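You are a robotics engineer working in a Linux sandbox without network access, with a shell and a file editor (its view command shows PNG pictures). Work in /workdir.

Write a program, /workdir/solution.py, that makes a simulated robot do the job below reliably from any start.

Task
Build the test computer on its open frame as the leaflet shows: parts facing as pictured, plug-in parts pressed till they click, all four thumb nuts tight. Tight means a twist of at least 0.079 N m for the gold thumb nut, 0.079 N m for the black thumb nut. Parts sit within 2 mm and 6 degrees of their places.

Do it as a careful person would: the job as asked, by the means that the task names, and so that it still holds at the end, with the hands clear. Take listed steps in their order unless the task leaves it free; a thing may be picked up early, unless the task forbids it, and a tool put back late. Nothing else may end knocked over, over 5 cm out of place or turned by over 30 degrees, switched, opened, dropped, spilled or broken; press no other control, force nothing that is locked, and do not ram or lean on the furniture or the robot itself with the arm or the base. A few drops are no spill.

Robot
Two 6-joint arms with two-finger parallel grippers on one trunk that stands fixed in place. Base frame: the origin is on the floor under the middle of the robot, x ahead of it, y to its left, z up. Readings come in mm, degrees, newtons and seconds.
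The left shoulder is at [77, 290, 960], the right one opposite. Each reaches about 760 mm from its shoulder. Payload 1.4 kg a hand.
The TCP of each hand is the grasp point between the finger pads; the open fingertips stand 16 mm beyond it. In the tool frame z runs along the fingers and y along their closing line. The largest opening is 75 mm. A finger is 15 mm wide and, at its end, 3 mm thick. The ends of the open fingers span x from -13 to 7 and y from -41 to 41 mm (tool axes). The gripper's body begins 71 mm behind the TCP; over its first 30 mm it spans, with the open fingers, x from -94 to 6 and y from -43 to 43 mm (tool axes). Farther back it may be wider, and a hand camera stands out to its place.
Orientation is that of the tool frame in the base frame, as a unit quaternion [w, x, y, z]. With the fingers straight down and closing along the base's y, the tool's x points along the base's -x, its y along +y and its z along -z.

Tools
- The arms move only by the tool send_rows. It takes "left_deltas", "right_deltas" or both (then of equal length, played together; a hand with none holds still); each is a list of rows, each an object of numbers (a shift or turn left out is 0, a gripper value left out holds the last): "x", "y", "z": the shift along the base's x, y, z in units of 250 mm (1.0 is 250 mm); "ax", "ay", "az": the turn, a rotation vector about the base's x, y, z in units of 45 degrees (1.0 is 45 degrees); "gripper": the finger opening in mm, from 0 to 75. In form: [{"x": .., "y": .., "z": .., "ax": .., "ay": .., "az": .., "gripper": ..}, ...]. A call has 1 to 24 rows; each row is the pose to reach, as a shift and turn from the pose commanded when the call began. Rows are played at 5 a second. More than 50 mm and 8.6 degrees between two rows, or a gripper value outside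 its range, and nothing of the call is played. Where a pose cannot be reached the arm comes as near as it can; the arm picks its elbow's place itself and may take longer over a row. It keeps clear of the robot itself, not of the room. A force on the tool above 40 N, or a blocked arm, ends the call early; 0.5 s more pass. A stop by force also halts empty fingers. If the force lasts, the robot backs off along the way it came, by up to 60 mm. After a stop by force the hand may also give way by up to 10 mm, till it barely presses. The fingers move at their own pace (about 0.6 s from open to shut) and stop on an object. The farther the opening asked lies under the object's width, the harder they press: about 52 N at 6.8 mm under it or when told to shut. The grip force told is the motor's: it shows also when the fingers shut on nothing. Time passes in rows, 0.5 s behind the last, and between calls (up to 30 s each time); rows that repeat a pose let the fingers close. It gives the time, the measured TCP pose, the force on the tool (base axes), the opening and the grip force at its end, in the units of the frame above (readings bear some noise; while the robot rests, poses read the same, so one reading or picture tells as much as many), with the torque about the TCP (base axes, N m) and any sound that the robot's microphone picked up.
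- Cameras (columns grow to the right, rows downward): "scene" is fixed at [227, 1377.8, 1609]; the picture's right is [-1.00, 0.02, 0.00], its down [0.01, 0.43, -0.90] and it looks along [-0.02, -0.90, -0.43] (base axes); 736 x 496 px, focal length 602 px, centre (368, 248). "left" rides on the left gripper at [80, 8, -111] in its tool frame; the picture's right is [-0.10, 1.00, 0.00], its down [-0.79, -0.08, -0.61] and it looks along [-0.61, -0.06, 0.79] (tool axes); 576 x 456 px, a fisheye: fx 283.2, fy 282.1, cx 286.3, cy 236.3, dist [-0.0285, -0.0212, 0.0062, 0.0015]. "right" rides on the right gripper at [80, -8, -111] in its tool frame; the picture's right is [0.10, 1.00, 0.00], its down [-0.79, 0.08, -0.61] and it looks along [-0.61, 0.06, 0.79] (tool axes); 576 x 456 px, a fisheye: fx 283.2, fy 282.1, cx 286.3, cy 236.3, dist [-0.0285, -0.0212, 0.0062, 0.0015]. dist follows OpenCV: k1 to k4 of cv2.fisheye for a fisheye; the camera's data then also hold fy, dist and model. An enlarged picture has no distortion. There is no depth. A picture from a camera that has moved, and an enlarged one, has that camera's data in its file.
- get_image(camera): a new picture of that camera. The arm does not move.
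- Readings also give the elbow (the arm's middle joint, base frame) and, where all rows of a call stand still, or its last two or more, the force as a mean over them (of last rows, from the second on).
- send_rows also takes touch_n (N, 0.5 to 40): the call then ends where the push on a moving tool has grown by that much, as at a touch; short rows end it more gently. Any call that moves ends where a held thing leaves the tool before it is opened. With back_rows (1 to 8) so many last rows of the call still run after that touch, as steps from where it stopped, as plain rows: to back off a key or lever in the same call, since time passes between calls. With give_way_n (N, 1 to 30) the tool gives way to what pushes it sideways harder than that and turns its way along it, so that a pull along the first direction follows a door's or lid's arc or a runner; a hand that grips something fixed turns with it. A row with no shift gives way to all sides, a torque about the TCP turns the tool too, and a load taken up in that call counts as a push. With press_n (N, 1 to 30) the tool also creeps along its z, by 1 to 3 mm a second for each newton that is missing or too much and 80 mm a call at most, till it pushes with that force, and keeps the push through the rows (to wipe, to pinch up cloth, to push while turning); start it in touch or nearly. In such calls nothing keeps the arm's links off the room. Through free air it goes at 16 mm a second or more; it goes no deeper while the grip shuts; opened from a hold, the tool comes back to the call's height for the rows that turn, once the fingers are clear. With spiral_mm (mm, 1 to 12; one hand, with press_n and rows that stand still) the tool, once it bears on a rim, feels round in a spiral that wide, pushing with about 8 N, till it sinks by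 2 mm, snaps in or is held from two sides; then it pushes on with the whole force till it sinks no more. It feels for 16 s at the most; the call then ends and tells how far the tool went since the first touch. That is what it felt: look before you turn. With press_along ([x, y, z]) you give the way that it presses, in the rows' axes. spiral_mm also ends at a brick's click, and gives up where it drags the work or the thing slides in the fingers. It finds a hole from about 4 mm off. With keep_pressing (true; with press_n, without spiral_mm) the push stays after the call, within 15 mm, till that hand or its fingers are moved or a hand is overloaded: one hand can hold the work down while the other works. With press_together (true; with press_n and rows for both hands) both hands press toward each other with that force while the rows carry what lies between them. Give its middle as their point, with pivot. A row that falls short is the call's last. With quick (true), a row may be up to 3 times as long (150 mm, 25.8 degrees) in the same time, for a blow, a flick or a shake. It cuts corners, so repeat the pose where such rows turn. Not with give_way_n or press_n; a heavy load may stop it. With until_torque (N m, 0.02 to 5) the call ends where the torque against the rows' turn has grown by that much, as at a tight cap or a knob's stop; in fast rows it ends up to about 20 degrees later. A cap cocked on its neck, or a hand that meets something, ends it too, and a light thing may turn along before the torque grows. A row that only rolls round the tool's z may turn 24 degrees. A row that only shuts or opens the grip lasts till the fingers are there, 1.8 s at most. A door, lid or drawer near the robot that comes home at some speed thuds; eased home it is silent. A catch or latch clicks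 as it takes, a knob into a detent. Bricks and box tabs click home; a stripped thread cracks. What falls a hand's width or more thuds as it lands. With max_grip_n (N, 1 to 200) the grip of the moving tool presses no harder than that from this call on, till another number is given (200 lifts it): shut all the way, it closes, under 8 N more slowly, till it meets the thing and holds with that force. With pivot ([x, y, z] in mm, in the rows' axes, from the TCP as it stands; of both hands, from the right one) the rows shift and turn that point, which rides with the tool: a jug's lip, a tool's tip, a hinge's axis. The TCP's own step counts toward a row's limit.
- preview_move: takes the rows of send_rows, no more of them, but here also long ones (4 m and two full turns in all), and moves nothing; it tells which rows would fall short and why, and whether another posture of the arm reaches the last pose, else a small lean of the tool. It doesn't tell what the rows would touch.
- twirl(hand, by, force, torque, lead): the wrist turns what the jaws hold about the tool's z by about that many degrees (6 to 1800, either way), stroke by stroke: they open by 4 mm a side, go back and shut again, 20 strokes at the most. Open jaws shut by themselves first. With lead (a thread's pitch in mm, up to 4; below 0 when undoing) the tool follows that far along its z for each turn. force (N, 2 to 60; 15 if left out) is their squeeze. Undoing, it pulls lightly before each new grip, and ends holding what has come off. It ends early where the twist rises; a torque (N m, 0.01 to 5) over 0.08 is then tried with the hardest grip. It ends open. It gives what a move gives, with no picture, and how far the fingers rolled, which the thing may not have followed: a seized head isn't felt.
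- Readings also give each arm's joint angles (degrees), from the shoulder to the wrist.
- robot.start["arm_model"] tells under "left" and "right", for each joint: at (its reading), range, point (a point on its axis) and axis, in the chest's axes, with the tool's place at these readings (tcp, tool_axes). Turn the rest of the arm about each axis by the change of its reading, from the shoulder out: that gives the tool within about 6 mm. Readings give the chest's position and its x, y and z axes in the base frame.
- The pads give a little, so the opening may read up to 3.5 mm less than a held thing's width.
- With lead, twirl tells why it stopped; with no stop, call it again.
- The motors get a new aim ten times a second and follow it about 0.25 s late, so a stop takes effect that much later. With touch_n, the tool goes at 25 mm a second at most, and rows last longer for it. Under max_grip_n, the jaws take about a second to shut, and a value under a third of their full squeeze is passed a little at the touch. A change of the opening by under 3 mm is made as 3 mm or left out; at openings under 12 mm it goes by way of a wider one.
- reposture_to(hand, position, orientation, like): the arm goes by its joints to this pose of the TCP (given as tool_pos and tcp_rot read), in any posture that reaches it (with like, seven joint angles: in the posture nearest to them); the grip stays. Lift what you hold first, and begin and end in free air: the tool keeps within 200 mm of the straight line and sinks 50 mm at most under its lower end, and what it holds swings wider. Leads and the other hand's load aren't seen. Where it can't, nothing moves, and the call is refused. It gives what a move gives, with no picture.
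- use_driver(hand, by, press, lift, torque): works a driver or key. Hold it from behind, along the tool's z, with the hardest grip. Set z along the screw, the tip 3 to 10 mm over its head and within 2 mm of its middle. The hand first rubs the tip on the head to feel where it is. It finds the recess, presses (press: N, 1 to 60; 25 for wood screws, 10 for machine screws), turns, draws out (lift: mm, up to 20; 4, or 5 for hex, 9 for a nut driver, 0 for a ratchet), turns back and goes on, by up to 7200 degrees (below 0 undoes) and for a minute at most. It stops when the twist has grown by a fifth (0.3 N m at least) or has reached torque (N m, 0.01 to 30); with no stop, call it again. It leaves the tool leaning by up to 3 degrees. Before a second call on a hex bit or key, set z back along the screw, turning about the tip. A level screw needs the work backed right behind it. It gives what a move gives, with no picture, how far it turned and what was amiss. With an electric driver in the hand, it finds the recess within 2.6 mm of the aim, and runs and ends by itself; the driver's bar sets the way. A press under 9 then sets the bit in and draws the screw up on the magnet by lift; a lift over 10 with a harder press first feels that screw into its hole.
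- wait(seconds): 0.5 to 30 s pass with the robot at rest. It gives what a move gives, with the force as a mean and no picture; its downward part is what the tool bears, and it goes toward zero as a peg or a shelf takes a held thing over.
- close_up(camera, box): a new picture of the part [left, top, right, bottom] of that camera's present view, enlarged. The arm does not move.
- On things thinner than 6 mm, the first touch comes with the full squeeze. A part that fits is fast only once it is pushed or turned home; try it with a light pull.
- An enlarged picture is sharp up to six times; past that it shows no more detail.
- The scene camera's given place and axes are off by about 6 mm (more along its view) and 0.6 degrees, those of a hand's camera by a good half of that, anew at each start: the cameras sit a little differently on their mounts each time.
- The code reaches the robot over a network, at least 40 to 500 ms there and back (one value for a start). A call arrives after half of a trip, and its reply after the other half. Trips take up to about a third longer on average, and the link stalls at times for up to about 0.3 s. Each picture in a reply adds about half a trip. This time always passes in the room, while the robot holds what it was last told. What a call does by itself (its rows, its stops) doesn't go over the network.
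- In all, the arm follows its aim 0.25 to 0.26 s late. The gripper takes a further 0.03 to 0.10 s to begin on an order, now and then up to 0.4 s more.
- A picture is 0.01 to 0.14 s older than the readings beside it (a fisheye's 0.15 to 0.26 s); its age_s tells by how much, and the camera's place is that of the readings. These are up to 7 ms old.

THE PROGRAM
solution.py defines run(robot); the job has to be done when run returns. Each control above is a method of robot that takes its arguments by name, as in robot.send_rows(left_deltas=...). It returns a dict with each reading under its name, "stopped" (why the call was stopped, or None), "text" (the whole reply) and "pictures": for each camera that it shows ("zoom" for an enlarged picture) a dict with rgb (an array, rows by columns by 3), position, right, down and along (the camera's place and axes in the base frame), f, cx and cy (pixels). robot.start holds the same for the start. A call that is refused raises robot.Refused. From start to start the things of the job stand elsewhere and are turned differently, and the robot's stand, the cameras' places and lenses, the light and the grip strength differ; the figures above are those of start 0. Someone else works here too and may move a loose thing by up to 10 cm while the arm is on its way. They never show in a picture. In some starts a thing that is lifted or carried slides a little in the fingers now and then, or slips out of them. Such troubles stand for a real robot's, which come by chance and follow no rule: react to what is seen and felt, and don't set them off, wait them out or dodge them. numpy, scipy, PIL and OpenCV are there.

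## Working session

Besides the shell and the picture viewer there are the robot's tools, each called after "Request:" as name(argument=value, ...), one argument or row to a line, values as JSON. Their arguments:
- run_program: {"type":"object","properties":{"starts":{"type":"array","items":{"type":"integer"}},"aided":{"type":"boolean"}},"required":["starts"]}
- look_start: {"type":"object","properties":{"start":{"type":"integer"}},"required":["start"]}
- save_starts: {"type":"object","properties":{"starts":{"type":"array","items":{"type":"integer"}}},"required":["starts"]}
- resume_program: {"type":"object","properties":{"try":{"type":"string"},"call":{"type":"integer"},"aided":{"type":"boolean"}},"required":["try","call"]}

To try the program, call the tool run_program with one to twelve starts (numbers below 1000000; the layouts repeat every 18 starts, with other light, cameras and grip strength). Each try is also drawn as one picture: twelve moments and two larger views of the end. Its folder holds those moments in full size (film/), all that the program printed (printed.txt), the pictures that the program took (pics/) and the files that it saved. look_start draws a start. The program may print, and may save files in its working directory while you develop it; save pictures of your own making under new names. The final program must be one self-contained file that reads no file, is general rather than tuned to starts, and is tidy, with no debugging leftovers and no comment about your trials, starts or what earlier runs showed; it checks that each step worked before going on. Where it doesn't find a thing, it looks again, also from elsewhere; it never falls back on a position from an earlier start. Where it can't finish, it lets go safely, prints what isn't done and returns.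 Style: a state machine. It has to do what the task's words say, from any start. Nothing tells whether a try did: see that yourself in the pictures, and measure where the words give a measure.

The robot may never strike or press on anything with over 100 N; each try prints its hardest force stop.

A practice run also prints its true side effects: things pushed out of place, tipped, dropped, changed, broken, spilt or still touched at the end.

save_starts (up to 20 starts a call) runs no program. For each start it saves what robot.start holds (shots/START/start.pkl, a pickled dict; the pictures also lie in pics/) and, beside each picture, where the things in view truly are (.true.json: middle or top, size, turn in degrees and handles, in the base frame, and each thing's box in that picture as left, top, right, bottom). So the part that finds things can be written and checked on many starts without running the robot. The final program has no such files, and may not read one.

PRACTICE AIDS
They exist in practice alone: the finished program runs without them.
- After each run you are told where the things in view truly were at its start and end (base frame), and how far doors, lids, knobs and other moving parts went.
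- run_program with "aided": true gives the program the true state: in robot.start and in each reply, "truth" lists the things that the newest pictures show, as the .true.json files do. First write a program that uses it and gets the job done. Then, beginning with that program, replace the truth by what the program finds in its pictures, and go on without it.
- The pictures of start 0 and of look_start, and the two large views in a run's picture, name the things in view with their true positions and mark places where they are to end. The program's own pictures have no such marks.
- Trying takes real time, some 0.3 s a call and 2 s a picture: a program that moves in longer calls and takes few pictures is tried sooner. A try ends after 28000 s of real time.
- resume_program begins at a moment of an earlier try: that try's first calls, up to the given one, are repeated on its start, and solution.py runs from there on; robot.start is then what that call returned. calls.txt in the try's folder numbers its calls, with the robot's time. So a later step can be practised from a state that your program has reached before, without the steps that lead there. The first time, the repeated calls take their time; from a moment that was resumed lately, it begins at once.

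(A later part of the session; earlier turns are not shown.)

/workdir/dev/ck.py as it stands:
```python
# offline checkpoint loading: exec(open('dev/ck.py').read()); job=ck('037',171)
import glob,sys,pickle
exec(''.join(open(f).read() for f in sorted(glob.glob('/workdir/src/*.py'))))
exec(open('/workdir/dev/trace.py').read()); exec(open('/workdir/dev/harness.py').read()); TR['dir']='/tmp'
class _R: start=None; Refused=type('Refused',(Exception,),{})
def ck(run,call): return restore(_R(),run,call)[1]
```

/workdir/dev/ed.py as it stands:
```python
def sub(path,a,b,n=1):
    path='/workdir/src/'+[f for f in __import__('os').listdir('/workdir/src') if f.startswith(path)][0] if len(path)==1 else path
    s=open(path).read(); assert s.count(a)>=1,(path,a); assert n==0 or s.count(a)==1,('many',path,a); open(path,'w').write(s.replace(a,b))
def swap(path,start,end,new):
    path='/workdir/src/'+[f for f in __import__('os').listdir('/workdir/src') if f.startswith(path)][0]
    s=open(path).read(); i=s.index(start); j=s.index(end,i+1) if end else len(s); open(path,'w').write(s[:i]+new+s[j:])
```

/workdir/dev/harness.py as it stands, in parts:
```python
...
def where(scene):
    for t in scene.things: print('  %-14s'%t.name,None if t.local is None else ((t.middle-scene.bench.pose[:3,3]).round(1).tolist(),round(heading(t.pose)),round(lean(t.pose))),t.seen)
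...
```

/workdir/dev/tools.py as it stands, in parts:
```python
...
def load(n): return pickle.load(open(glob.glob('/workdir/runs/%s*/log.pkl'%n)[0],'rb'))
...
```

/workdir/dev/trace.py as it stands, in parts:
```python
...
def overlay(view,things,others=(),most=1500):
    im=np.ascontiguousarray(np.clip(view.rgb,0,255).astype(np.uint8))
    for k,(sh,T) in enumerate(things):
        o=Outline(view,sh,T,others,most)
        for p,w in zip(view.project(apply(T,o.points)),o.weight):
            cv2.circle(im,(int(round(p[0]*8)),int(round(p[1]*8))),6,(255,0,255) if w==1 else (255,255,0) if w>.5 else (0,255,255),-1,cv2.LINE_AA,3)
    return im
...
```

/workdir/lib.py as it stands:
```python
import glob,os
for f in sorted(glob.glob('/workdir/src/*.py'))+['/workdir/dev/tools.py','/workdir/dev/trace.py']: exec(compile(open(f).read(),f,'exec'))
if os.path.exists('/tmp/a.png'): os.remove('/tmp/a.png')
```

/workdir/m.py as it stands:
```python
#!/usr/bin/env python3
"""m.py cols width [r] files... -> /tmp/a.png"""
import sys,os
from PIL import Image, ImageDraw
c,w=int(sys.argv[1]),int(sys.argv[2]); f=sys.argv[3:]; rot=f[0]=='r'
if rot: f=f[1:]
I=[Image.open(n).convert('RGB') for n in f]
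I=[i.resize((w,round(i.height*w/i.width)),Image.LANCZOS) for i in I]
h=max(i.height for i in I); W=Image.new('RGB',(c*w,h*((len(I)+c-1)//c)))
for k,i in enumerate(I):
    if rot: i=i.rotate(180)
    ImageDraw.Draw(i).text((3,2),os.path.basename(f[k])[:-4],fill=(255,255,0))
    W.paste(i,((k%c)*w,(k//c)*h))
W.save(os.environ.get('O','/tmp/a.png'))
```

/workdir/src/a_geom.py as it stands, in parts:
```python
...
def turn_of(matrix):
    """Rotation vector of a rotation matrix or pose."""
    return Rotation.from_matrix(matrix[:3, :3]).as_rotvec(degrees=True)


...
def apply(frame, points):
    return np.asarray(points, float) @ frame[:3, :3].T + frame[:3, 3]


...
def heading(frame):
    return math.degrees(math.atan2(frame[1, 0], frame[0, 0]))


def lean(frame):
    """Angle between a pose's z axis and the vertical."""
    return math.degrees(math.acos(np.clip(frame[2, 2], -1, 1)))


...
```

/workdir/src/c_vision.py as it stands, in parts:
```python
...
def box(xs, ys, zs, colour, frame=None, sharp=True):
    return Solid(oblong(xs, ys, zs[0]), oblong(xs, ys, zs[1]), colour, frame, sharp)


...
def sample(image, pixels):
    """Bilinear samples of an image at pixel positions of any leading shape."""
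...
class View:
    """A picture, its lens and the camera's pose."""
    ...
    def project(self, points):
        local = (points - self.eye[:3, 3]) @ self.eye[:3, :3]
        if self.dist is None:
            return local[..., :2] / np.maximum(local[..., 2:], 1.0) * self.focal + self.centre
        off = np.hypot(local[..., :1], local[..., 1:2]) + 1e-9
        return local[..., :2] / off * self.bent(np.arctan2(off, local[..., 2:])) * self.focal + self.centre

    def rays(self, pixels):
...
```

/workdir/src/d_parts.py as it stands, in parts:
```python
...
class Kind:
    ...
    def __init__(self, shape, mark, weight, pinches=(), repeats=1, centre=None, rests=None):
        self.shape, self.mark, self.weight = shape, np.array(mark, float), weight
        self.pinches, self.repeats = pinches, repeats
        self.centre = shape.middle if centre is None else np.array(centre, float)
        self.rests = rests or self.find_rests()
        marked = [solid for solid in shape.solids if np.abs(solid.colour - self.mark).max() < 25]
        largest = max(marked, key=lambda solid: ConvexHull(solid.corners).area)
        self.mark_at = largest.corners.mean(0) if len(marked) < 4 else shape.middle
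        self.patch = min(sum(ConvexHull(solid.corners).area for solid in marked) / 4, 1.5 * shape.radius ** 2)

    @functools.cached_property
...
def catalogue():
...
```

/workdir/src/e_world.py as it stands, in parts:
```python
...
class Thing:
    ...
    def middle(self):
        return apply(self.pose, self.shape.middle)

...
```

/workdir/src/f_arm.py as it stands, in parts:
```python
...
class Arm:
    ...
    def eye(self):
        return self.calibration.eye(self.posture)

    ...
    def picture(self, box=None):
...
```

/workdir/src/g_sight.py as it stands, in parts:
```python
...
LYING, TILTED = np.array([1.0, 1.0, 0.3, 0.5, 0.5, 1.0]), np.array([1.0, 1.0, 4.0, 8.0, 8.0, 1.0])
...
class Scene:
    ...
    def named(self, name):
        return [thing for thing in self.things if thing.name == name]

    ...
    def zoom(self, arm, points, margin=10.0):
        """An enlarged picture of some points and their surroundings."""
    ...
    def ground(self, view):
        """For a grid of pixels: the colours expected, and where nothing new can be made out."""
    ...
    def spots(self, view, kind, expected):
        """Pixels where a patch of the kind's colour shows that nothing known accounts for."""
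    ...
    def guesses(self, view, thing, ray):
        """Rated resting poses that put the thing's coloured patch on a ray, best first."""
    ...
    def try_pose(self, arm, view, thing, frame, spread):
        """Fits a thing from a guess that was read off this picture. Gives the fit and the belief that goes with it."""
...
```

View /tmp/a.png

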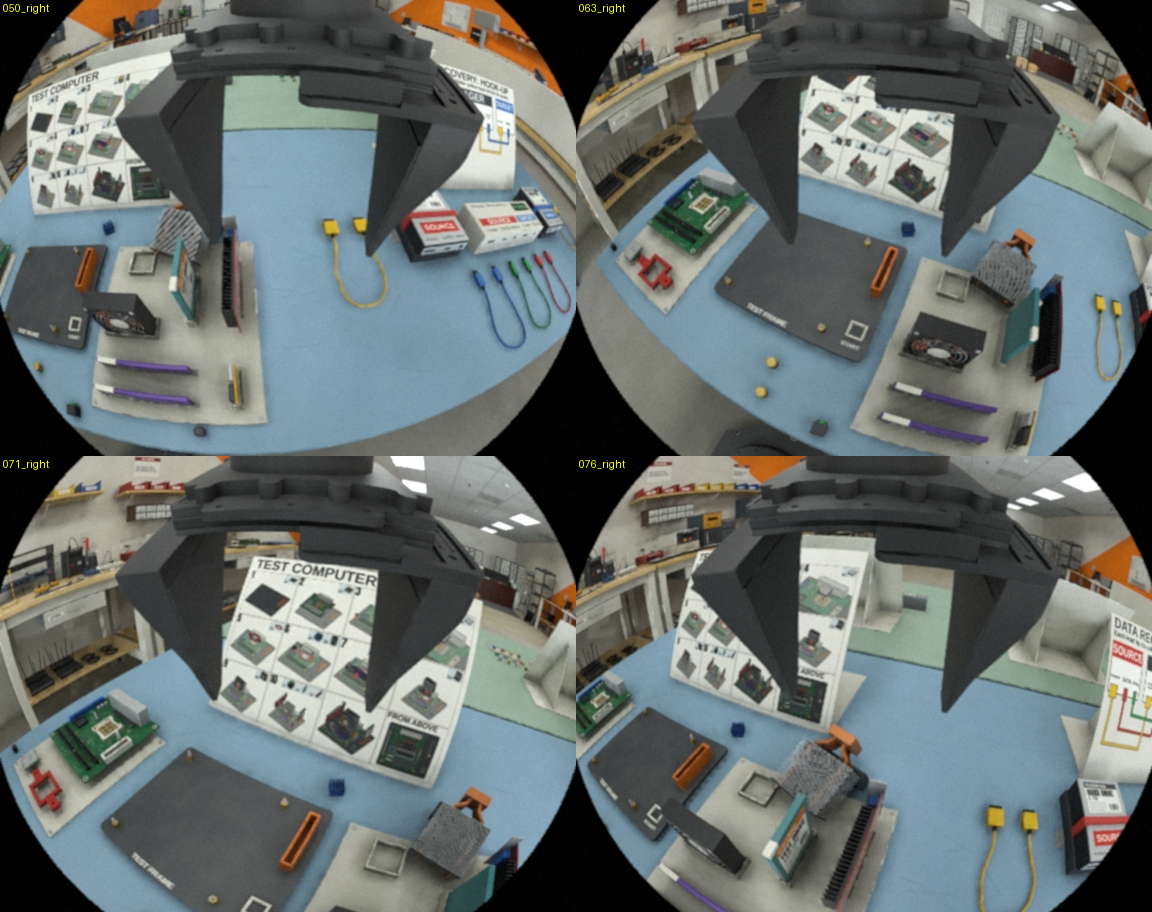

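```bash
cd /workdir && ls runs/042_start11/ck*.pkl; cat runs/042_start11/pics/076_right.json; sed -n 147,232p src/c_vision.py; sed -n 337,370p src/c_vision.py
```

```text
runs/042_start11/ck0068.pkl
{"position": [410.6, -415.7, 1065.4], "right": [-0.3487, 0.9368, -0.0288], "down": [0.5069, 0.2144, 0.8349], "along": [0.7883, 0.2766, -0.5496], "f": 283.2, "cx": 286.3, "cy": 236.3, "fy": 282.1, "dist": [-0.0285, -0.0212, 0.0062, 0.0015], "model": "fisheye", "age_s": 0.202}def sample(image, pixels):
    """Bilinear samples of an image at pixel positions of any leading shape."""
    flat = np.asarray(pixels, np.float32).reshape(-1, 2)
    count = len(flat)
    flat = np.vstack([flat, np.zeros((-count % 512, 2), np.float32)]).reshape(-1, 512, 2)
    values = cv2.remap(image, flat, None, cv2.INTER_LINEAR, borderMode=cv2.BORDER_REPLICATE)
    return values.reshape(-1, *image.shape[2:])[:count].reshape(*np.shape(pixels)[:-1], *image.shape[2:])


def tones(rgb):
    """Brightness and two colour axes that do not change with exposure."""
    logs = np.log(np.maximum(rgb, 0) + 12.0)
    red, green, blue = logs[..., 0], logs[..., 1], logs[..., 2]
    return np.stack([(red + green + blue) / 3, red - blue, green - (red + blue) / 2], -1)


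def likeness(seen, expected):
    """How well seen colours agree with expected ones, from 0 to 1; one half where none is expected."""
    want = tones(np.nan_to_num(expected, nan=100.0))
    miss = tones(seen) - want
    slack = 0.13 + 0.3 * np.hypot(want[..., 1], want[..., 2])
    dimming = np.where(miss[..., 0] < 0, 0.62, 0.48)
    value = np.exp(-0.5 * ((miss[..., 0] / dimming) ** 2 + (miss[..., 1] ** 2 + miss[..., 2] ** 2) / slack ** 2))
    return np.where(np.isnan(expected[..., 0]), 0.5, value)


class View:
    """A picture, its lens and the camera's pose."""

    def __init__(self, picture, eye=None, gain=(1.0, 1.0, 1.0)):
        self.rgb = picture["rgb"].astype(np.float32) * np.float32(gain)
        self.size = np.array(self.rgb.shape[1::-1])
        self.focal = np.array([picture["f"], picture.get("fy", picture["f"])], float)
        self.centre = np.array([picture["cx"], picture["cy"]], float) - 0.5
        self.dist = np.array(picture["dist"], float) if "dist" in picture else None
        axes = np.array([picture["right"], picture["down"], picture["along"]], float).T
        self.read = pose(picture["position"], Rotation.from_matrix(axes).as_matrix())
        self.eye = self.read if eye is None else eye
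        self.blurs = {}

    def bent(self, angle):
        square = angle * angle
        k = self.dist
        return angle * (1 + square * (k[0] + square * (k[1] + square * (k[2] + square * k[3]))))

    def project(self, points):
        local = (points - self.eye[:3, 3]) @ self.eye[:3, :3]
        if self.dist is None:
            return local[..., :2] / np.maximum(local[..., 2:], 1.0) * self.focal + self.centre
        off = np.hypot(local[..., :1], local[..., 1:2]) + 1e-9
        return local[..., :2] / off * self.bent(np.arctan2(off, local[..., 2:])) * self.focal + self.centre

    def rays(self, pixels):
        flat = (np.asarray(pixels, float) - self.centre) / self.focal
        if self.dist is None:
            return unit(np.concatenate([flat, np.ones_like(flat[..., :1])], -1)) @ self.eye[:3, :3].T
        off = np.linalg.norm(flat, axis=-1, keepdims=True) + 1e-9
        angle = off.copy()
        for _ in range(6):
            angle = np.minimum(angle + off - self.bent(angle), 1.5)
        return np.concatenate([flat / off * np.sin(angle), np.cos(angle)], -1) @ self.eye[:3, :3].T

    def on_level(self, pixels, height):
        rays = self.rays(pixels)
        return self.eye[:3, 3] + rays * (height - self.eye[2, 3]) / np.minimum(rays[..., 2:], -1e-3)

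    def shows(self, pixels, border=3.0):
        inside = ((pixels > border) & (pixels < self.size - 1 - border)).all(-1)
        if self.dist is not None:
            inside &= np.linalg.norm(pixels - self.centre, axis=-1) < 0.97 * self.focal[0] - border
        return inside

    def grain(self, point):
        """Millimetres to a pixel at a point."""
        across = unit(np.cross(point - self.eye[:3, 3], self.eye[:3, 1]))
        return 1.0 / max(norm(self.project(point + across) - self.project(point)), 1e-3)

    def blurred(self, sigma):
        sigma = max(0.7, round(sigma * 2) / 2)
        if sigma not in self.blurs:
            self.blurs[sigma] = cv2.GaussianBlur(self.rgb, (0, 0), sigma)
        return self.blurs[sigma]


# -------------------------------------------------------------- model fitting

class Pattern:
    """Points on a shape and round it, with the colours that a view should show there."""

    def __init__(self, view, shape, frame, others=(), across=18):
        origin = view.eye[:3, 3]
        pixels = view.project(apply(frame, np.vstack([shape.corners, shape.edges.mean(1)])))
        margin = 0.1 * np.ptp(pixels, axis=0).max() + 1
        low, high = np.maximum(pixels.min(0) - margin, 0), np.minimum(pixels.max(0) + margin, view.size)
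        step = math.sqrt(np.prod(np.maximum(high - low, 1))) / across
        grid = np.stack(np.meshgrid(*(np.arange(a, max(b, a + 1), step) for a, b in zip(low, high))), -1)
        rays = view.rays(grid.reshape(-1, 2))
        depth, colour, normal, which = cast([(shape, frame), *others], origin, rays, 3.0)
        own = which == 0
        near = cv2.dilate(own.reshape(grid.shape[:2]).astype(np.uint8), np.ones((5, 5))).ravel() > 0
        distance = norm(apply(frame, shape.middle) - origin)
        keep = near & ~np.isnan(colour[:, 0]) & view.shows(grid.reshape(-1, 2))
        keep &= own | (depth > distance - shape.radius)
        depth = np.where(own, depth, np.minimum(depth, distance + shape.radius))
        self.points = apply(inverse(frame), origin + rays[keep] * depth[keep, None])
        self.colours, self.own = shaded(colour, normal)[keep], own[keep]
        _, kind, counts = np.unique(np.c_[colour, own][keep], axis=0, return_inverse=True, return_counts=True)
        self.weight = 1 / np.sqrt(counts[kind.ravel()] + 6.0)
        self.view = view

    def rate(self, frames):
        """Agreement of the colours for poses near the pattern's own, from 0 to 1."""
        if self.own.sum() < 4:
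            return np.zeros(len(frames))
        pixels = self.view.project(placed(frames, self.points))
        value = likeness(sample(self.view.blurred(0.7), pixels), self.colours)
        value = np.where(self.view.shows(pixels), value, 0.3)
        inner, outer = self.weight * self.own, self.weight * ~self.own
        return value @ inner / inner.sum() * np.sqrt((value @ outer + 0.3) / (outer.sum() + 0.4))
```

```bash
cd /workdir && cat > dev/off.py <<'EOF'
exec(open('/workdir/dev/ck.py').read())
import json
from PIL import Image
def pic(path):
    d=json.load(open(path[:-4]+'.json')); d['rgb']=np.array(Image.open(path).convert('RGB')); return d
class Cam:
    "serves a saved wide picture; zooms are resampled from it"
    def __init__(s,path): s.p=pic(path)
    def get_image(s,camera): return {'pictures':{camera:s.p}}
    def close_up(s,camera,box):
        p=s.p; v=View(p); v.eye=np.eye(4)
        c=v.rays(np.array([box[:2],box[2:],(box[0],box[3]),(box[2],box[1])])); c=c[:,:2]/c[:,2:]
        lo,hi=c.min(0),c.max(0); N=300; f=N/(hi-lo).max(); cc=N/2-f*(lo+hi)/2
        g=np.stack(np.meshgrid(np.arange(N),np.arange(N)),-1); r=np.concatenate([(g+.5-cc)/f,np.ones((N,N,1))],-1)
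        z={k:p[k] for k in('position','right','down','along')}; z.update(rgb=sample(p['rgb'],v.project(r*100)),f=f,cx=cc[0],cy=cc[1])
        return {'pictures':{'zoom':z}}
def use(S,path):
    A=S.arms['right' in path]; A.robot=Cam(path); A.opening=75.0; return A,S.picture(A)
EOF
cat > /tmp/t.py <<'EOF'
exec(open('/workdir/dev/off.py').read())
job=ck('042_start11',68); S=job.scene
where(S)
ims=[]
for n in (50,63,71,76):
    A,v=use(S,'runs/042_start11/pics/%03d_right.png'%n)
    ex=S.ground(v)
    for t in S.things:
        if t.local is None:
            for px in S.spots(v,t.kind,ex):
                g=S.guesses(v,t,v.rays(px))
                print(n,t.name,px.round(),[(round(a,2),b[:3,3].round().tolist(),round(lean(b))) for a,b in g[:2]])
                if t.name=='cooler': ims.append(overlay(v,[(t.shape,g[0][1])])[::-1,::-1])
print([ (round(lean(r)),turn_of(r).round()) for r in S.kinds['cooler'].rests])
if ims: cv2.imwrite('/tmp/a.png',np.hstack(ims[:3])[...,::-1])
EOF
python3 /tmp/t.py
```

```text
Traceback (most recent call last):
  File "/tmp/t.py", line 2, in <module>
    job=ck('042_start11',68); S=job.scene
  File "<string>", line 6, in ck
  File "<string>", line 33, in restore
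  File "<string>", line 3, in __init__
AttributeError: 'NoneType' object has no attribute 'get'
```

```bash
cd /workdir && sed -i 's/class _R: start=None/class _R: start={}/' dev/ck.py && python3 /tmp/t.py
```

```text
  mainboard      ([0.6, 0.4, 34.8], 0, 0) True
  processor      ([-149.6, 60.3, 18.4], 0, 0) True
  contact frame  ([-149.8, -34.1, 20.3], 0, 0) True
  memory         ([-165.7, -504.8, 20.4], 0, 3) True
  memory         ([-125.6, -505.1, 20.5], 0, 1) True
  power module   ([-145.2, -622.0, 23.2], 0, 5) True
  drive          ([-20.2, -567.8, 54.1], 0, 0) True
  card           ([-0.5, -625.3, 42.5], 0, 1) True
  cooler         None False
  fan            ([-62.1, -473.8, 44.1], 0, 1) True
  frame          ([-11.0, -270.3, 16.3], 1, 1) True
  heat sink      ([129.6, -372.4, 8.9], 26, 0) True
  gold nut       ([-200.9, -303.3, 7.5], -1, 0) True
  gold nut       ([-158.6, -295.4, 7.4], 5, 0) True
  button         ([-207.6, -384.8, 8.0], -85, 90) True
  black nut      ([-174.5, 140.9, 7.4], -8, 1) True
  black nut      None False
50 black nut [336. 166.] [(np.float64(0.15), [496.0, -385.0, 759.0], 180), (np.float64(0.15), [495.0, -391.0, 751.0], 90)]
50 black nut [377.  27.] [(np.float64(0.28), [299.0, -326.0, 740.0], 0), (np.float64(0.27), [307.0, -328.0, 747.0], 90)]
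50 black nut [547. 201.] [(np.float64(0.2), [566.0, 87.0, 756.0], 90), (np.float64(0.19), [569.0, 76.0, 756.0], 90)]
50 black nut [413. 200.] [(np.float64(0.21), [568.0, -265.0, 751.0], 90), (np.float64(0.21), [570.0, -263.0, 751.0], 90)]
63 cooler [126. 217.] [(np.float64(0.36), [620.0, -310.0, 848.0], 180), (np.float64(0.35), [618.0, -318.0, 848.0], 180)]
63 black nut [ 97. 174.] [(np.float64(0.0), [626.0, -416.0, 740.0], 0), (np.float64(0.0), [619.0, -415.0, 747.0], 90)]
63 black nut [460. 272.] [(np.float64(0.0), [565.0, 345.0, 744.0], 0), (np.float64(0.0), [558.0, 346.0, 751.0], 90)]
63 black nut [224.  23.] [(np.float64(0.23), [335.0, -255.0, 759.0], 180), (np.float64(0.22), [330.0, -257.0, 751.0], 90)]
63 black nut [124. 101.] [(np.float64(0.22), [471.0, -367.0, 744.0], 0), (np.float64(0.21), [473.0, -374.0, 751.0], 90)]
71 cooler [ 97. 114.] [(np.float64(0.41), [623.0, -315.0, 848.0], 180), (np.float64(0.38), [621.0, -323.0, 848.0], 180)]
71 black nut [496. 156.] [(np.float64(0.23), [447.0, 219.0, 760.0], 0), (np.float64(0.23), [446.0, 226.0, 766.0], 90)]
71 black nut [510. 173.] [(np.float64(0.0), [450.0, 309.0, 744.0], 0), (np.float64(0.0), [443.0, 310.0, 751.0], 90)]
71 black nut [540. 150.] [(np.float64(0.21), [363.0, 309.0, 759.0], 180), (np.float64(0.2), [360.0, 309.0, 744.0], 0)]
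71 black nut [472. 209.] [(np.float64(0.01), [570.0, 347.0, 751.0], 90), (np.float64(0.01), [584.0, 344.0, 751.0], 90)]
76 cooler [307. 170.] [(np.float64(0.35), [611.0, -314.0, 848.0], 180), (np.float64(0.33), [613.0, -322.0, 848.0], 180)]
76 black nut [298.  55.] [(np.float64(0.0), [511.0, -377.0, 744.0], 0), (np.float64(0.0), [504.0, -376.0, 751.0], 90)]
76 black nut [297.  29.] [(np.float64(0.15), [483.0, -393.0, 759.0], 90), (np.float64(0.15), [481.0, -396.0, 759.0], 90)]
76 black nut [489.  81.] [(np.float64(0.37), [416.0, -150.0, 758.0], 90), (np.float64(0.37), [429.0, -149.0, 758.0], 90)]
76 black nut [526. 211.] [(np.float64(0.18), [572.0, 196.0, 755.0], 180), (np.float64(0.18), [573.0, 199.0, 740.0], 0)]
[(0, array([0., 0., 0.])), (40, array([  0., -40.,   0.])), (90, array([90.,  8.,  0.])), (90, array([-90.,   8.,   0.])), (90, array([ 0., 90.,  0.])), (118, array([  -0., -118.,   -0.])), (180, array([180.,   0.,   0.]))]
```

```bash
cd /workdir && cat > /tmp/t.py <<'EOF'
exec(open('/workdir/dev/off.py').read())
job=ck('042_start11',68); S=job.scene
ims=[]
t=S.named('cooler')[0]
for n in (63,71,76):
    A,v=use(S,'runs/042_start11/pics/%03d_right.png'%n)
    ex=S.ground(v)
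    for px in S.spots(v,t.kind,ex):
        g=S.guesses(v,t,v.rays(px))
        print(n,[(round(float(a),2),round(lean(b))) for a,b in g[:12]])
        g=[x for x in g if 110<lean(x[1])<130]
        print([(round(float(a),2),round(heading(b))) for a,b in g[:3]])
        z=S.zoom(A,apply(g[0][1],t.shape.corners),20)
        m=S.try_pose(A,z,t,g[0][1],TILTED)
        print(m.quality,m.support,m.colours,lean(m.frame))
        ims.append(np.vstack([overlay(z,[(t.shape,g[0][1])])[::-1,::-1],overlay(z,[(t.shape,m.frame)])[::-1,::-1]]))
if ims: cv2.imwrite('/tmp/a.png',np.hstack(ims[:3])[...,::-1])
EOF
python3 /tmp/t.py
```

```text
63 [(0.36, 180), (0.35, 180), (0.33, 180), (0.29, 180), (0.28, 180), (0.28, 90), (0.27, 180), (0.27, 180), (0.26, 90), (0.25, 90), (0.25, 90), (0.25, 90)]
[(0.23, 153), (0.23, 92), (0.23, -177)]
0.28444995088193187 0.14869170874755705 0.5441579442341488 145.5357960125807
71 [(0.41, 180), (0.38, 180), (0.35, 180), (0.31, 180), (0.3, 180), (0.28, 90), (0.28, 180), (0.27, 90), (0.27, 90), (0.27, 180), (0.26, 90), (0.26, 0)]
[(0.26, 153), (0.25, 93), (0.24, -147)]
0.21062353239951712 0.08531619173411267 0.5199748312571798 151.20039424298466
76 [(0.35, 180), (0.33, 180), (0.32, 180), (0.31, 0), (0.31, 0), (0.3, 118), (0.3, 118), (0.3, 180), (0.3, 118), (0.29, 118), (0.29, 40), (0.28, 90)]
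[(0.3, 153), (0.3, 57), (0.3, 93)]
0.2502368945502642 0.11920263910479487 0.5253113845836089 132.45053339397555
```

View /tmp/a.png

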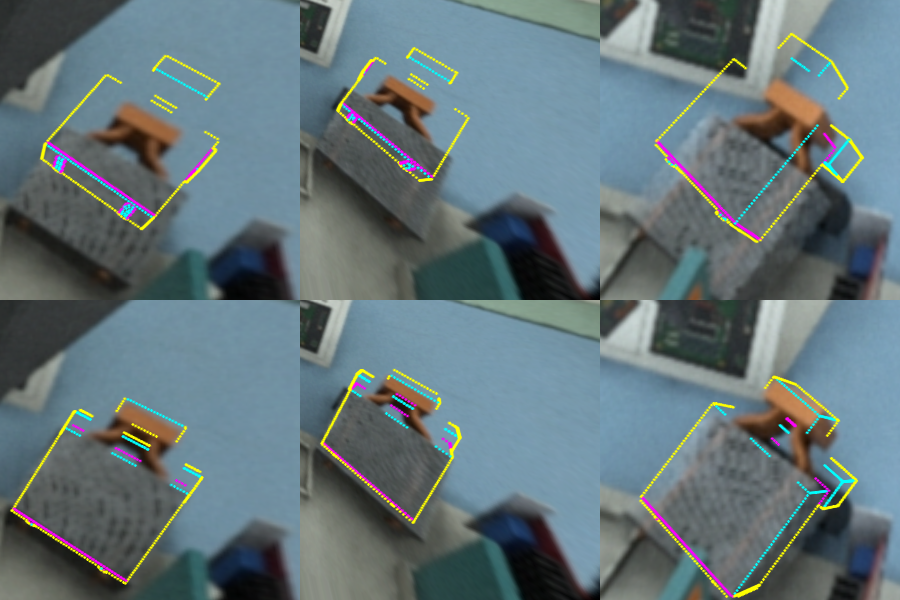

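```bash
cd /workdir && cat > /tmp/e.py <<'EOF'
exec(open('dev/ed.py').read())
P='/workdir/src/d_parts.py'
sub(P,'''        largest = max(marked, key=lambda solid: ConvexHull(solid.corners).area)
        self.mark_at = largest.corners.mean(0) if len(marked) < 4 else shape.middle
        self.patch = min(sum(ConvexHull(solid.corners).area for solid in marked) / 4, 1.5 * shape.radius ** 2)
''','''        areas = np.array([ConvexHull(solid.corners).area for solid in marked])
        self.mark_at = marked[areas.argmax()].corners.mean(0) if areas.max() > 0.4 * areas.sum() else shape.middle
        self.patch = min(areas.sum() / 4, 1.5 * shape.radius ** 2)
''')
EOF
python3 /tmp/e.py; python3 /tmp/t.py; python3 - <<'EOF'
exec(open('/workdir/lib.py').read())
for n,k in catalogue().items(): print(n,k.mark_at.round(1),k.shape.middle.round(1),round(k.patch),[round(lean(r)) for r in k.rests])
EOF
```

```text
63 [(0.57, 118), (0.51, 118), (0.49, 180), (0.45, 180), (0.43, 180), (0.43, 180), (0.42, 118), (0.39, 118), (0.38, 180), (0.37, 180), (0.36, 180), (0.36, 180)]
[(0.57, 153), (0.51, 170), (0.42, 117)]
0.5662062519022906 0.5356582139412676 0.5984964131034332 117.57529635121081
71 [(0.57, 118), (0.49, 118), (0.45, 180), (0.44, 180), (0.42, 180), (0.41, 118), (0.41, 180), (0.4, 180), (0.4, 118), (0.38, 180), (0.37, 180), (0.36, 180)]
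[(0.57, 153), (0.49, 171), (0.41, -142)]
0.626315606402193 0.6318123295526143 0.6208667043593681 116.83914316765518
76 [(0.62, 118), (0.54, 118), (0.47, 118), (0.4, 40), (0.4, 118), (0.39, 40), (0.38, 90), (0.38, 180), (0.37, 90), (0.36, 40), (0.36, 118), (0.36, 180)]
[(0.62, 153), (0.54, 171), (0.47, 111)]
0.5390960892192008 0.4883348911794266 0.5951337876134961 113.9905329972048
frame [0.  0.  7.6] [ 0.   0.  16.3] 25267 [0]
mainboard [ 0.   0.  -0.8] [ 0.2  0.  13.3] 14722 [0, 171]
gold nut [-0.  -0.   6.8] [0.  0.  7.4] 221 [0, 90, 180]
black nut [-0.  -0.   6.8] [0.  0.  7.4] 221 [0, 90, 180]
processor [-2.2  2.2  3.1] [0.  0.  2.4] 783 [0, 180]
contact frame [0.  0.  3.5] [0.  0.  3.5] 2444 [0, 90, 180]
heat sink [0. 0. 9.] [0. 0. 9.] 423 [0, 90, 180]
power module [ 0.  -2.9 24.7] [ 0.   0.7 19.2] 725 [0, 90, 90]
memory [-0.   0.  23.8] [ 0.   0.  16.4] 2206 [90, 90, 180]
cooler [0.  0.  6.5] [-15.7   0.   54. ] 1322 [0, 40, 90, 90, 90, 118, 180]
fan [0. 0. 0.] [0. 0. 0.] 5054 [0, 90, 90, 90, 90, 180]
button [0. 0. 9.] [ 0.   0.  10.6] 359 [0, 90, 180]
drive [ 0.  0. 54.] [-0.1  0.  50. ] 3787 [90, 90, 90, 90]
card [-0.9  0.  38.6] [-0.4  7.6 38.7] 4334 [90, 90, 90, 169]
```

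View /tmp/a.png

```text
The path /tmp/a.png does not exist. Please provide a valid path.
```

```bash
cd /workdir && grep -n " fan " runs/042_start13/printed.txt runs/042_start11/printed.txt runs/041_start10/printed.txt | cut -c1-170; cat dev/z1.py | head -50; ls runs/042_start13/*.jpg | tail -8
```

```text
runs/042_start13/printed.txt:15:015 meas fan           BAD q0.09 s0.07 c0.13 n524 su1.7 tw[-5.6 -0.5 -1.   0.6 -1.3 -0.3] @[ 482.2 -135.8  783. ]
runs/042_start13/printed.txt:16:016 iden fan           ok  q0.75 s0.84 c0.66 n354 su1.6 tw[ -1.5  -8.4  -0.2  -0.6   0.3 -12.7] @[ 445.6 -397.1  752.8]
runs/042_start13/printed.txt:40:  fan            ([-110.7, -736.9, 10.9], 43, 89) True
runs/042_start13/printed.txt:52:030 meas fan           ok  q0.75 s0.76 c0.75 n440 su2.7 tw[-1.9  5.5  2.7  0.4 -0.4 -0.2] @[ 438.2 -391.7  753.6]
runs/042_start13/printed.txt:58:032 meas fan           ok  q0.78 s0.78 c0.79 n332 su2.2 tw[  2.5 -22.   -0.5   0.1  -0.6   2.1] @[ 441.3 -415.4  752.1]
runs/042_start13/printed.txt:61:033 meas fan           ok  q0.79 s0.77 c0.81 n337 su2.0 tw[-28.9   1.3  -0.3   0.1  -0.1   0.2] @[ 410.5 -414.   752. ]
runs/042_start11/printed.txt:26:026 meas fan           ok  q0.76 s0.76 c0.77 n478 su1.9 tw[ 1.6  1.2 -0.5  1.  -0.7  0.3] @[ 440.2 -225.9  783.5]
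runs/042_start11/printed.txt:43:  fan            ([-62.1, -473.8, 44.1], 0, 1) True
def keep(LOG,tag,view,things):
    LOG.append((tag,view.rgb.astype(np.float16),dict(view.__dict__,rgb=None,blurs={}),things)); pickle.dump(LOG,open('views.pkl','wb'))
    TR['n']+=1; cv2.imwrite('m%03d.jpg'%TR['n'],np.clip(view.rgb,0,255).astype(np.uint8)[::-1,::-1,::-1]); print('kept',tag,TR['n'])
def views(job):
    K=job.skills; S=job.scene; L,R=S.arms; LOG=[]
    for name in ('power module','memory','card','drive'):
        th=S.named(name)[0]; seat=[s for s in job.steps if s.name==name][0]
        g=grasps_of(th.kind); c,rooms=K.planner.standing_costs(g,th.pose[None],K.planner.relief()); c=c[0,1]+g.costs; k=c.argmin()
        home=th.pose; mv=Move('pick',R,g.frames[k],g.widths[k],th.pose,0,0); print(name,c[k],(home@g.frames[k])[:3,2])
        if not K.pick(mv,th): print('no pick'); continue
        keep(LOG,name,S.zoom(R,apply(th.pose,th.shape.corners),12),th.pose)
        for yaw in ((45,135) if name!='memory' else (20,110)):
            try:
                place=pose((400,-90,900),rz(yaw-45)); place=shifted(place,(400,-90,900)-apply(place,th.shape.middle))
                tool=place@inverse(th.local)
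                if leeway(R.calibration.exact(tool))<2: place=turned_about(place,(400,-90,900),rz(180)); tool=place@inverse(th.local)
                K.go(R,tool)
                K.go(L,pose(th.middle+(-25,105,25),hand_axes(-70,45)))
                keep(LOG,name,S.zoom(L,apply(th.pose,th.shape.corners),25),th.pose)
                K.park(L)
            except Trouble as e: print(e)
        if name=='drive': return
        spots=K.planner.free_spots(K.planner.relief(),0.6*th.shape.radius,30)
        spot=spots[np.linalg.norm(spots[:,:2]-R.chain.base[:2]-(330,0),axis=1).argmin()]
        K.go(R,raised(home,30)@inverse(th.local)); R.approach(raised(home,12)@inverse(th.local),10*UP); R.slide(raised(home,2)@inverse(th.local),3); K.let_go(R,th.width+12); K.withdraw(R,50)
def fan(job):
    K=job.skills; S=job.scene; L,R=S.arms; F=S.named('fan')[0]; print('fan',F.pose)
    tips=np.array([0,0,TIP]); top=F.middle+UP*12.5
    def at(p,axes): return pose(p-axes@tips,axes)
    K.make_way(R); K.go(R,at(top+UP*50,hand_axes())); S.look_at(R,F); snap(K,R,apply(F.pose,F.shape.corners),5); top=F.middle+UP*12.5
    R.grip(0)
    for off in ((26,0,0),(0,26,0),(0,0,0)):
        R.approach(at(top+off+UP*4,hand_axes()),10*UP); R.slide(at(top+off-UP*1,hand_axes()),2.5); R.push(R.tool,-4*UP,tips)
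        print('probe',off,apply(R.tool,tips)-top,R.force); K.withdraw(R,15)
    R.grip(40)
    for f,shift in ((4,(0,-25,0)),(8,(-25,0,0))):
        top=F.middle+UP*12.5; p0=F.middle
        R.approach(at(top+UP*4,hand_axes()),10*UP); R.slide(at(top-UP*1,hand_axes()),2.5); R.push(R.tool,-f*UP,tips); t0=R.tool
        R.haul(R.line(t0,shifted(t0,shift)),-f*UP+0.45*f*unit(np.array(shift,float)),tips); t1=R.tool; print('force',R.force)
        R.push(R.tool,np.zeros(3),tips); K.withdraw(R,50); S.belief.loosen(F,variances((15,15,.1,.1,.1,8))); S.look_at(R,F)
        print('DRAG',f,apply(t1,tips)-apply(t0,tips),F.middle-p0)
    save(job.robot,job,'dragged')
def run(robot):
    robot=Proxy(robot); job=Job(robot); job.advance(); save(robot,job,'surveyed'); where(job.scene)
    (fan if lean(job.scene.named('fan')[0].pose)>45 else views)(job)
runs/042_start13/m026.jpg
runs/042_start13/m027.jpg
runs/042_start13/m028.jpg
runs/042_start13/m029.jpg
runs/042_start13/m030.jpg
runs/042_start13/m031.jpg
runs/042_start13/m032.jpg
runs/042_start13/m033.jpg
```

```bash
cd /workdir && ./m.py 3 480 runs/042_start13/m0{31,32,33}.jpg runs/042_start11/m026.jpg; ls *.png start0/pics; ls old
```

```text
start0/pics:
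000_left.json
000_left.png
000_right.json
000_right.png
000_scene.json
000_scene.png
c_vision1.py
src_0910
src_1030
src_1135ls: cannot access '*.png': No such file or directory
```

View /tmp/a.png

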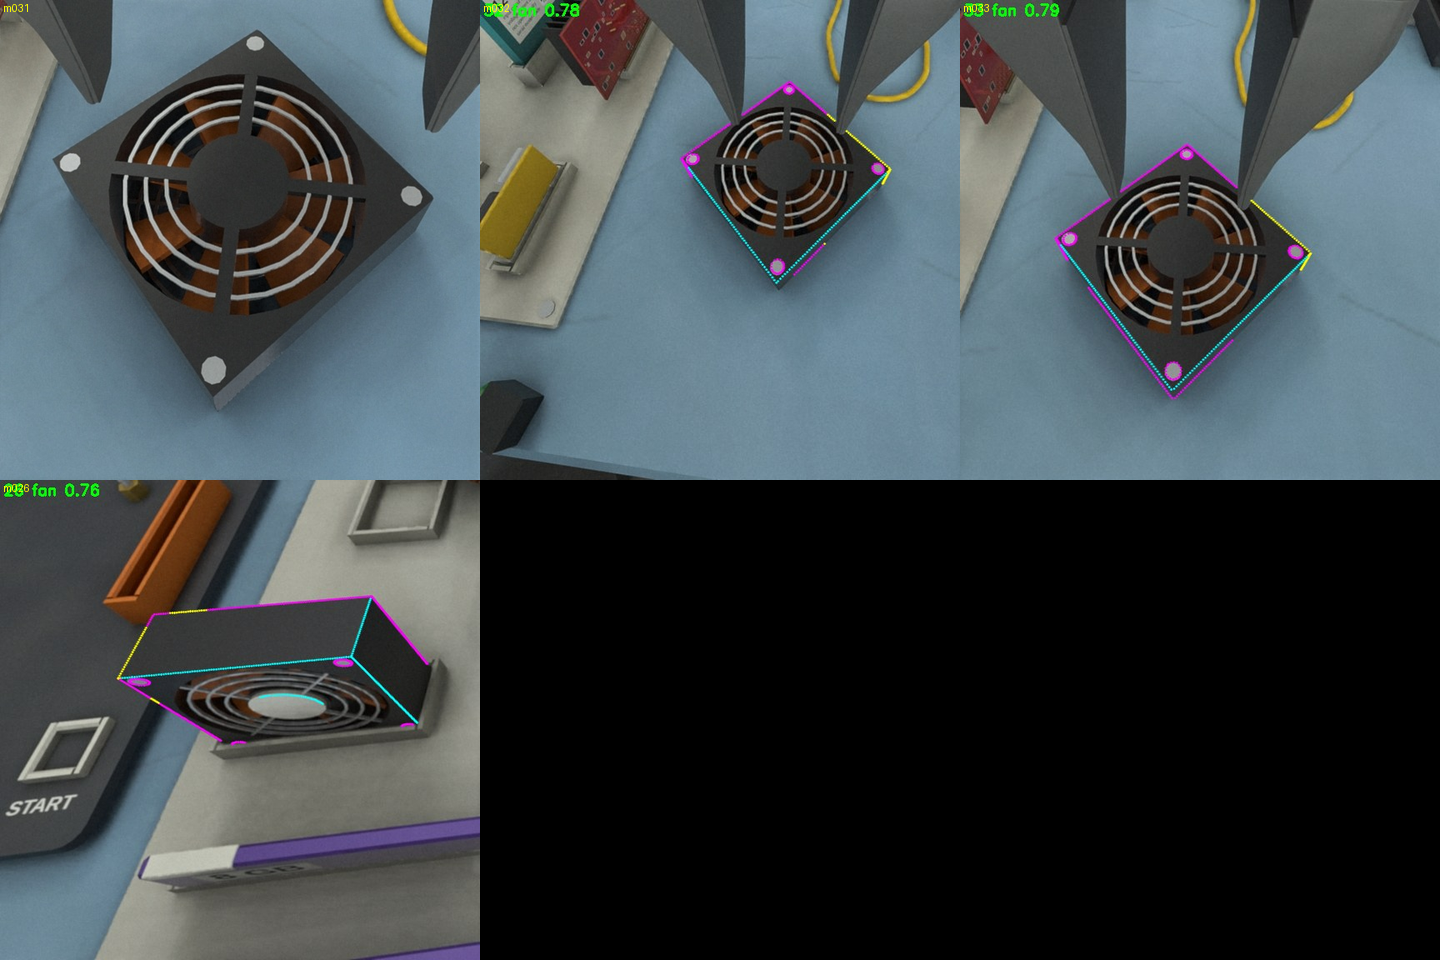

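```bash
cd /workdir && cat dev/layouts.py; cat dev/y6.py dev/y5.py | head -40; cat lib.py; grep -n "a.png" dev/tools.py
```

```text
exec(open('lib.py').read())
import json
def truth(s):
    seen={}
    for c in ('scene','left','right'):
        for t in json.load(open(f'shots/{s}/pics/000_{c}.true.json'))['things']: seen[(t['name'],tuple(t['centre']))]=t
    return list(seen.values())
if __name__=='__main__':
  ims=[]
  for s in range(18):
    im=np.full((290,570,3),255,np.uint8); k=.46
    def px(p): return (int((610-p[1])*k),int((880-p[0])*k))
    def rect(c,yaw,a,b,col,th=1): cv2.polylines(im,[np.array([px(np.array(c[:2])+rz(yaw)[:2,:2]@np.array(p)) for p in ((a/2,b/2),(-a/2,b/2),(-a/2,-b/2),(a/2,-b/2))])],True,col,th)
    T=truth(s); B=[t for t in T if 'mainboard' in t['name']][0]['centre']
    for y in (300,-300): cv2.circle(im,px((60,y)),int(594*k),(210,210,210)); cv2.circle(im,px((60,y)),int(740*k),(210,210,255))
    cv2.line(im,px((B[0]-240,700)),px((B[0]-240,-700)),(0,0,0))
    rect((B[0]-60,B[1]),0,266,208,(150,150,150)); rect((B[0]-52,B[1]-535),0,282,240,(150,150,150))
    rect((B[0]-20,B[1]-568),0,70,7,(0,150,150))
    for t in T:
        n=t['name']; c=t['centre']; a,b,h=t['size']
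        col=(200,150,0) if 'gold' in n else (0,0,255) if 'sink' in n else (0,160,0) if 'button' in n else (255,0,0) if 'contact' in n else (255,100,0) if 'tower' in n else (200,0,200) if 'fan' in n else (0,0,0)
        if t['tilt']>60:
            rect(c,t['yaw'],a,h,col,2); cv2.line(im,px(c),px(np.array(c[:2])+rz(t['yaw'])[:2,:2]@(0,-h*.7)),col)
        else: rect(c,t['yaw'],a,b,col,2 if a<30 or 'fan' in n else 1)
        if 'test frame' in n: rect(np.array(c[:2])+rz(t['yaw']+90)[:2,:2]@(35,-101),t['yaw']+90,77,14,(255,100,0))
    cv2.putText(im,'%d  %d,%d'%(s,B[0],B[1]),(3,14),0,.5,(0,0,0)); im[-1]=0; im[:,-1]=0
    ims.append(im)
  show(ims,3,rot=False)
def run(robot):
    robot,K=restore(robot,'026_start10',88); S=K.scene
    job=Job.__new__(Job); job.robot,job.scene,job.skills,job.planner,job.arms=robot,S,K,K.planner,S.arms
    job.steps=seats(S.computer)[1:]; job.goal=job.thing=job.move=None; job.state,job.troubles,job.searches,job.shunned='choose',0,0,[]
    drive(robot,job,skip=('gold nut','black nut'))
def run(robot):
    robot,K=restore(robot,'031_start10',193); S=K.scene; A,B=S.arms; thing=min(S.named('gold nut'),key=lambda t:-t.pose[2,3]); SE=seats(); seat=SE[1]
    local=seat.local; P=lambda: S.computer.pose@local; TR['quiet']=True
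    def centre(q6,h):
        p=P()[:3,3]; az=math.degrees(math.atan2(p[1]-300,p[0]-60))
        return pose(p+UP*(h+TIP),hand_axes(az+q6))
    def truth():
        r=robot.get_image(camera='left'); t=r['truth']
        t=t if isinstance(t,list) else t.get('things',t)
        return [x['yaw'] for x in t if 'gold' in x['name'] and x['centre'][2]>760]
    def state(): return 'q6 %.1f lag %.2f M %s w %.1f g %.1f %s'%(A.posture.q[5],A.aim[5]-A.posture.q[5],A.moment[2],A.opening,A.reply['left_gripper_force'],A.heard)
    print(state(),truth())
    A.grip(21); A.slide(centre(-100,8.5)); A.spin(centre(-100,8.5),200,20); q6=100
    A.spin(centre(q6,8.5),-10,4); q6-=10; print('free',state())
    for g in (12,25,35,200,200,200,200):
        A.grip(0,g); A.spin(centre(q6,8.5),-25,4); q6-=25; print(g,state(),truth())
        A.grip(21)
    A.spin(centre(q6,8.5),180,20); q6+=180
    A.grip(0); 
    for k in range(4):
        A.spin(centre(q6,8.5),-45,6); q6-=45; print(g,state(),truth())
    A.grip(21)
import glob,os
for f in sorted(glob.glob('/workdir/src/*.py'))+['/workdir/dev/tools.py','/workdir/dev/trace.py']: exec(compile(open(f).read(),f,'exec'))
if os.path.exists('/tmp/a.png'): os.remove('/tmp/a.png')
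15:def show(ims,cols=3,rot=True,path='/tmp/a.png',w=None):
```

```bash
cd /workdir && python3 dev/layouts.py
```

```text
(no output)
```

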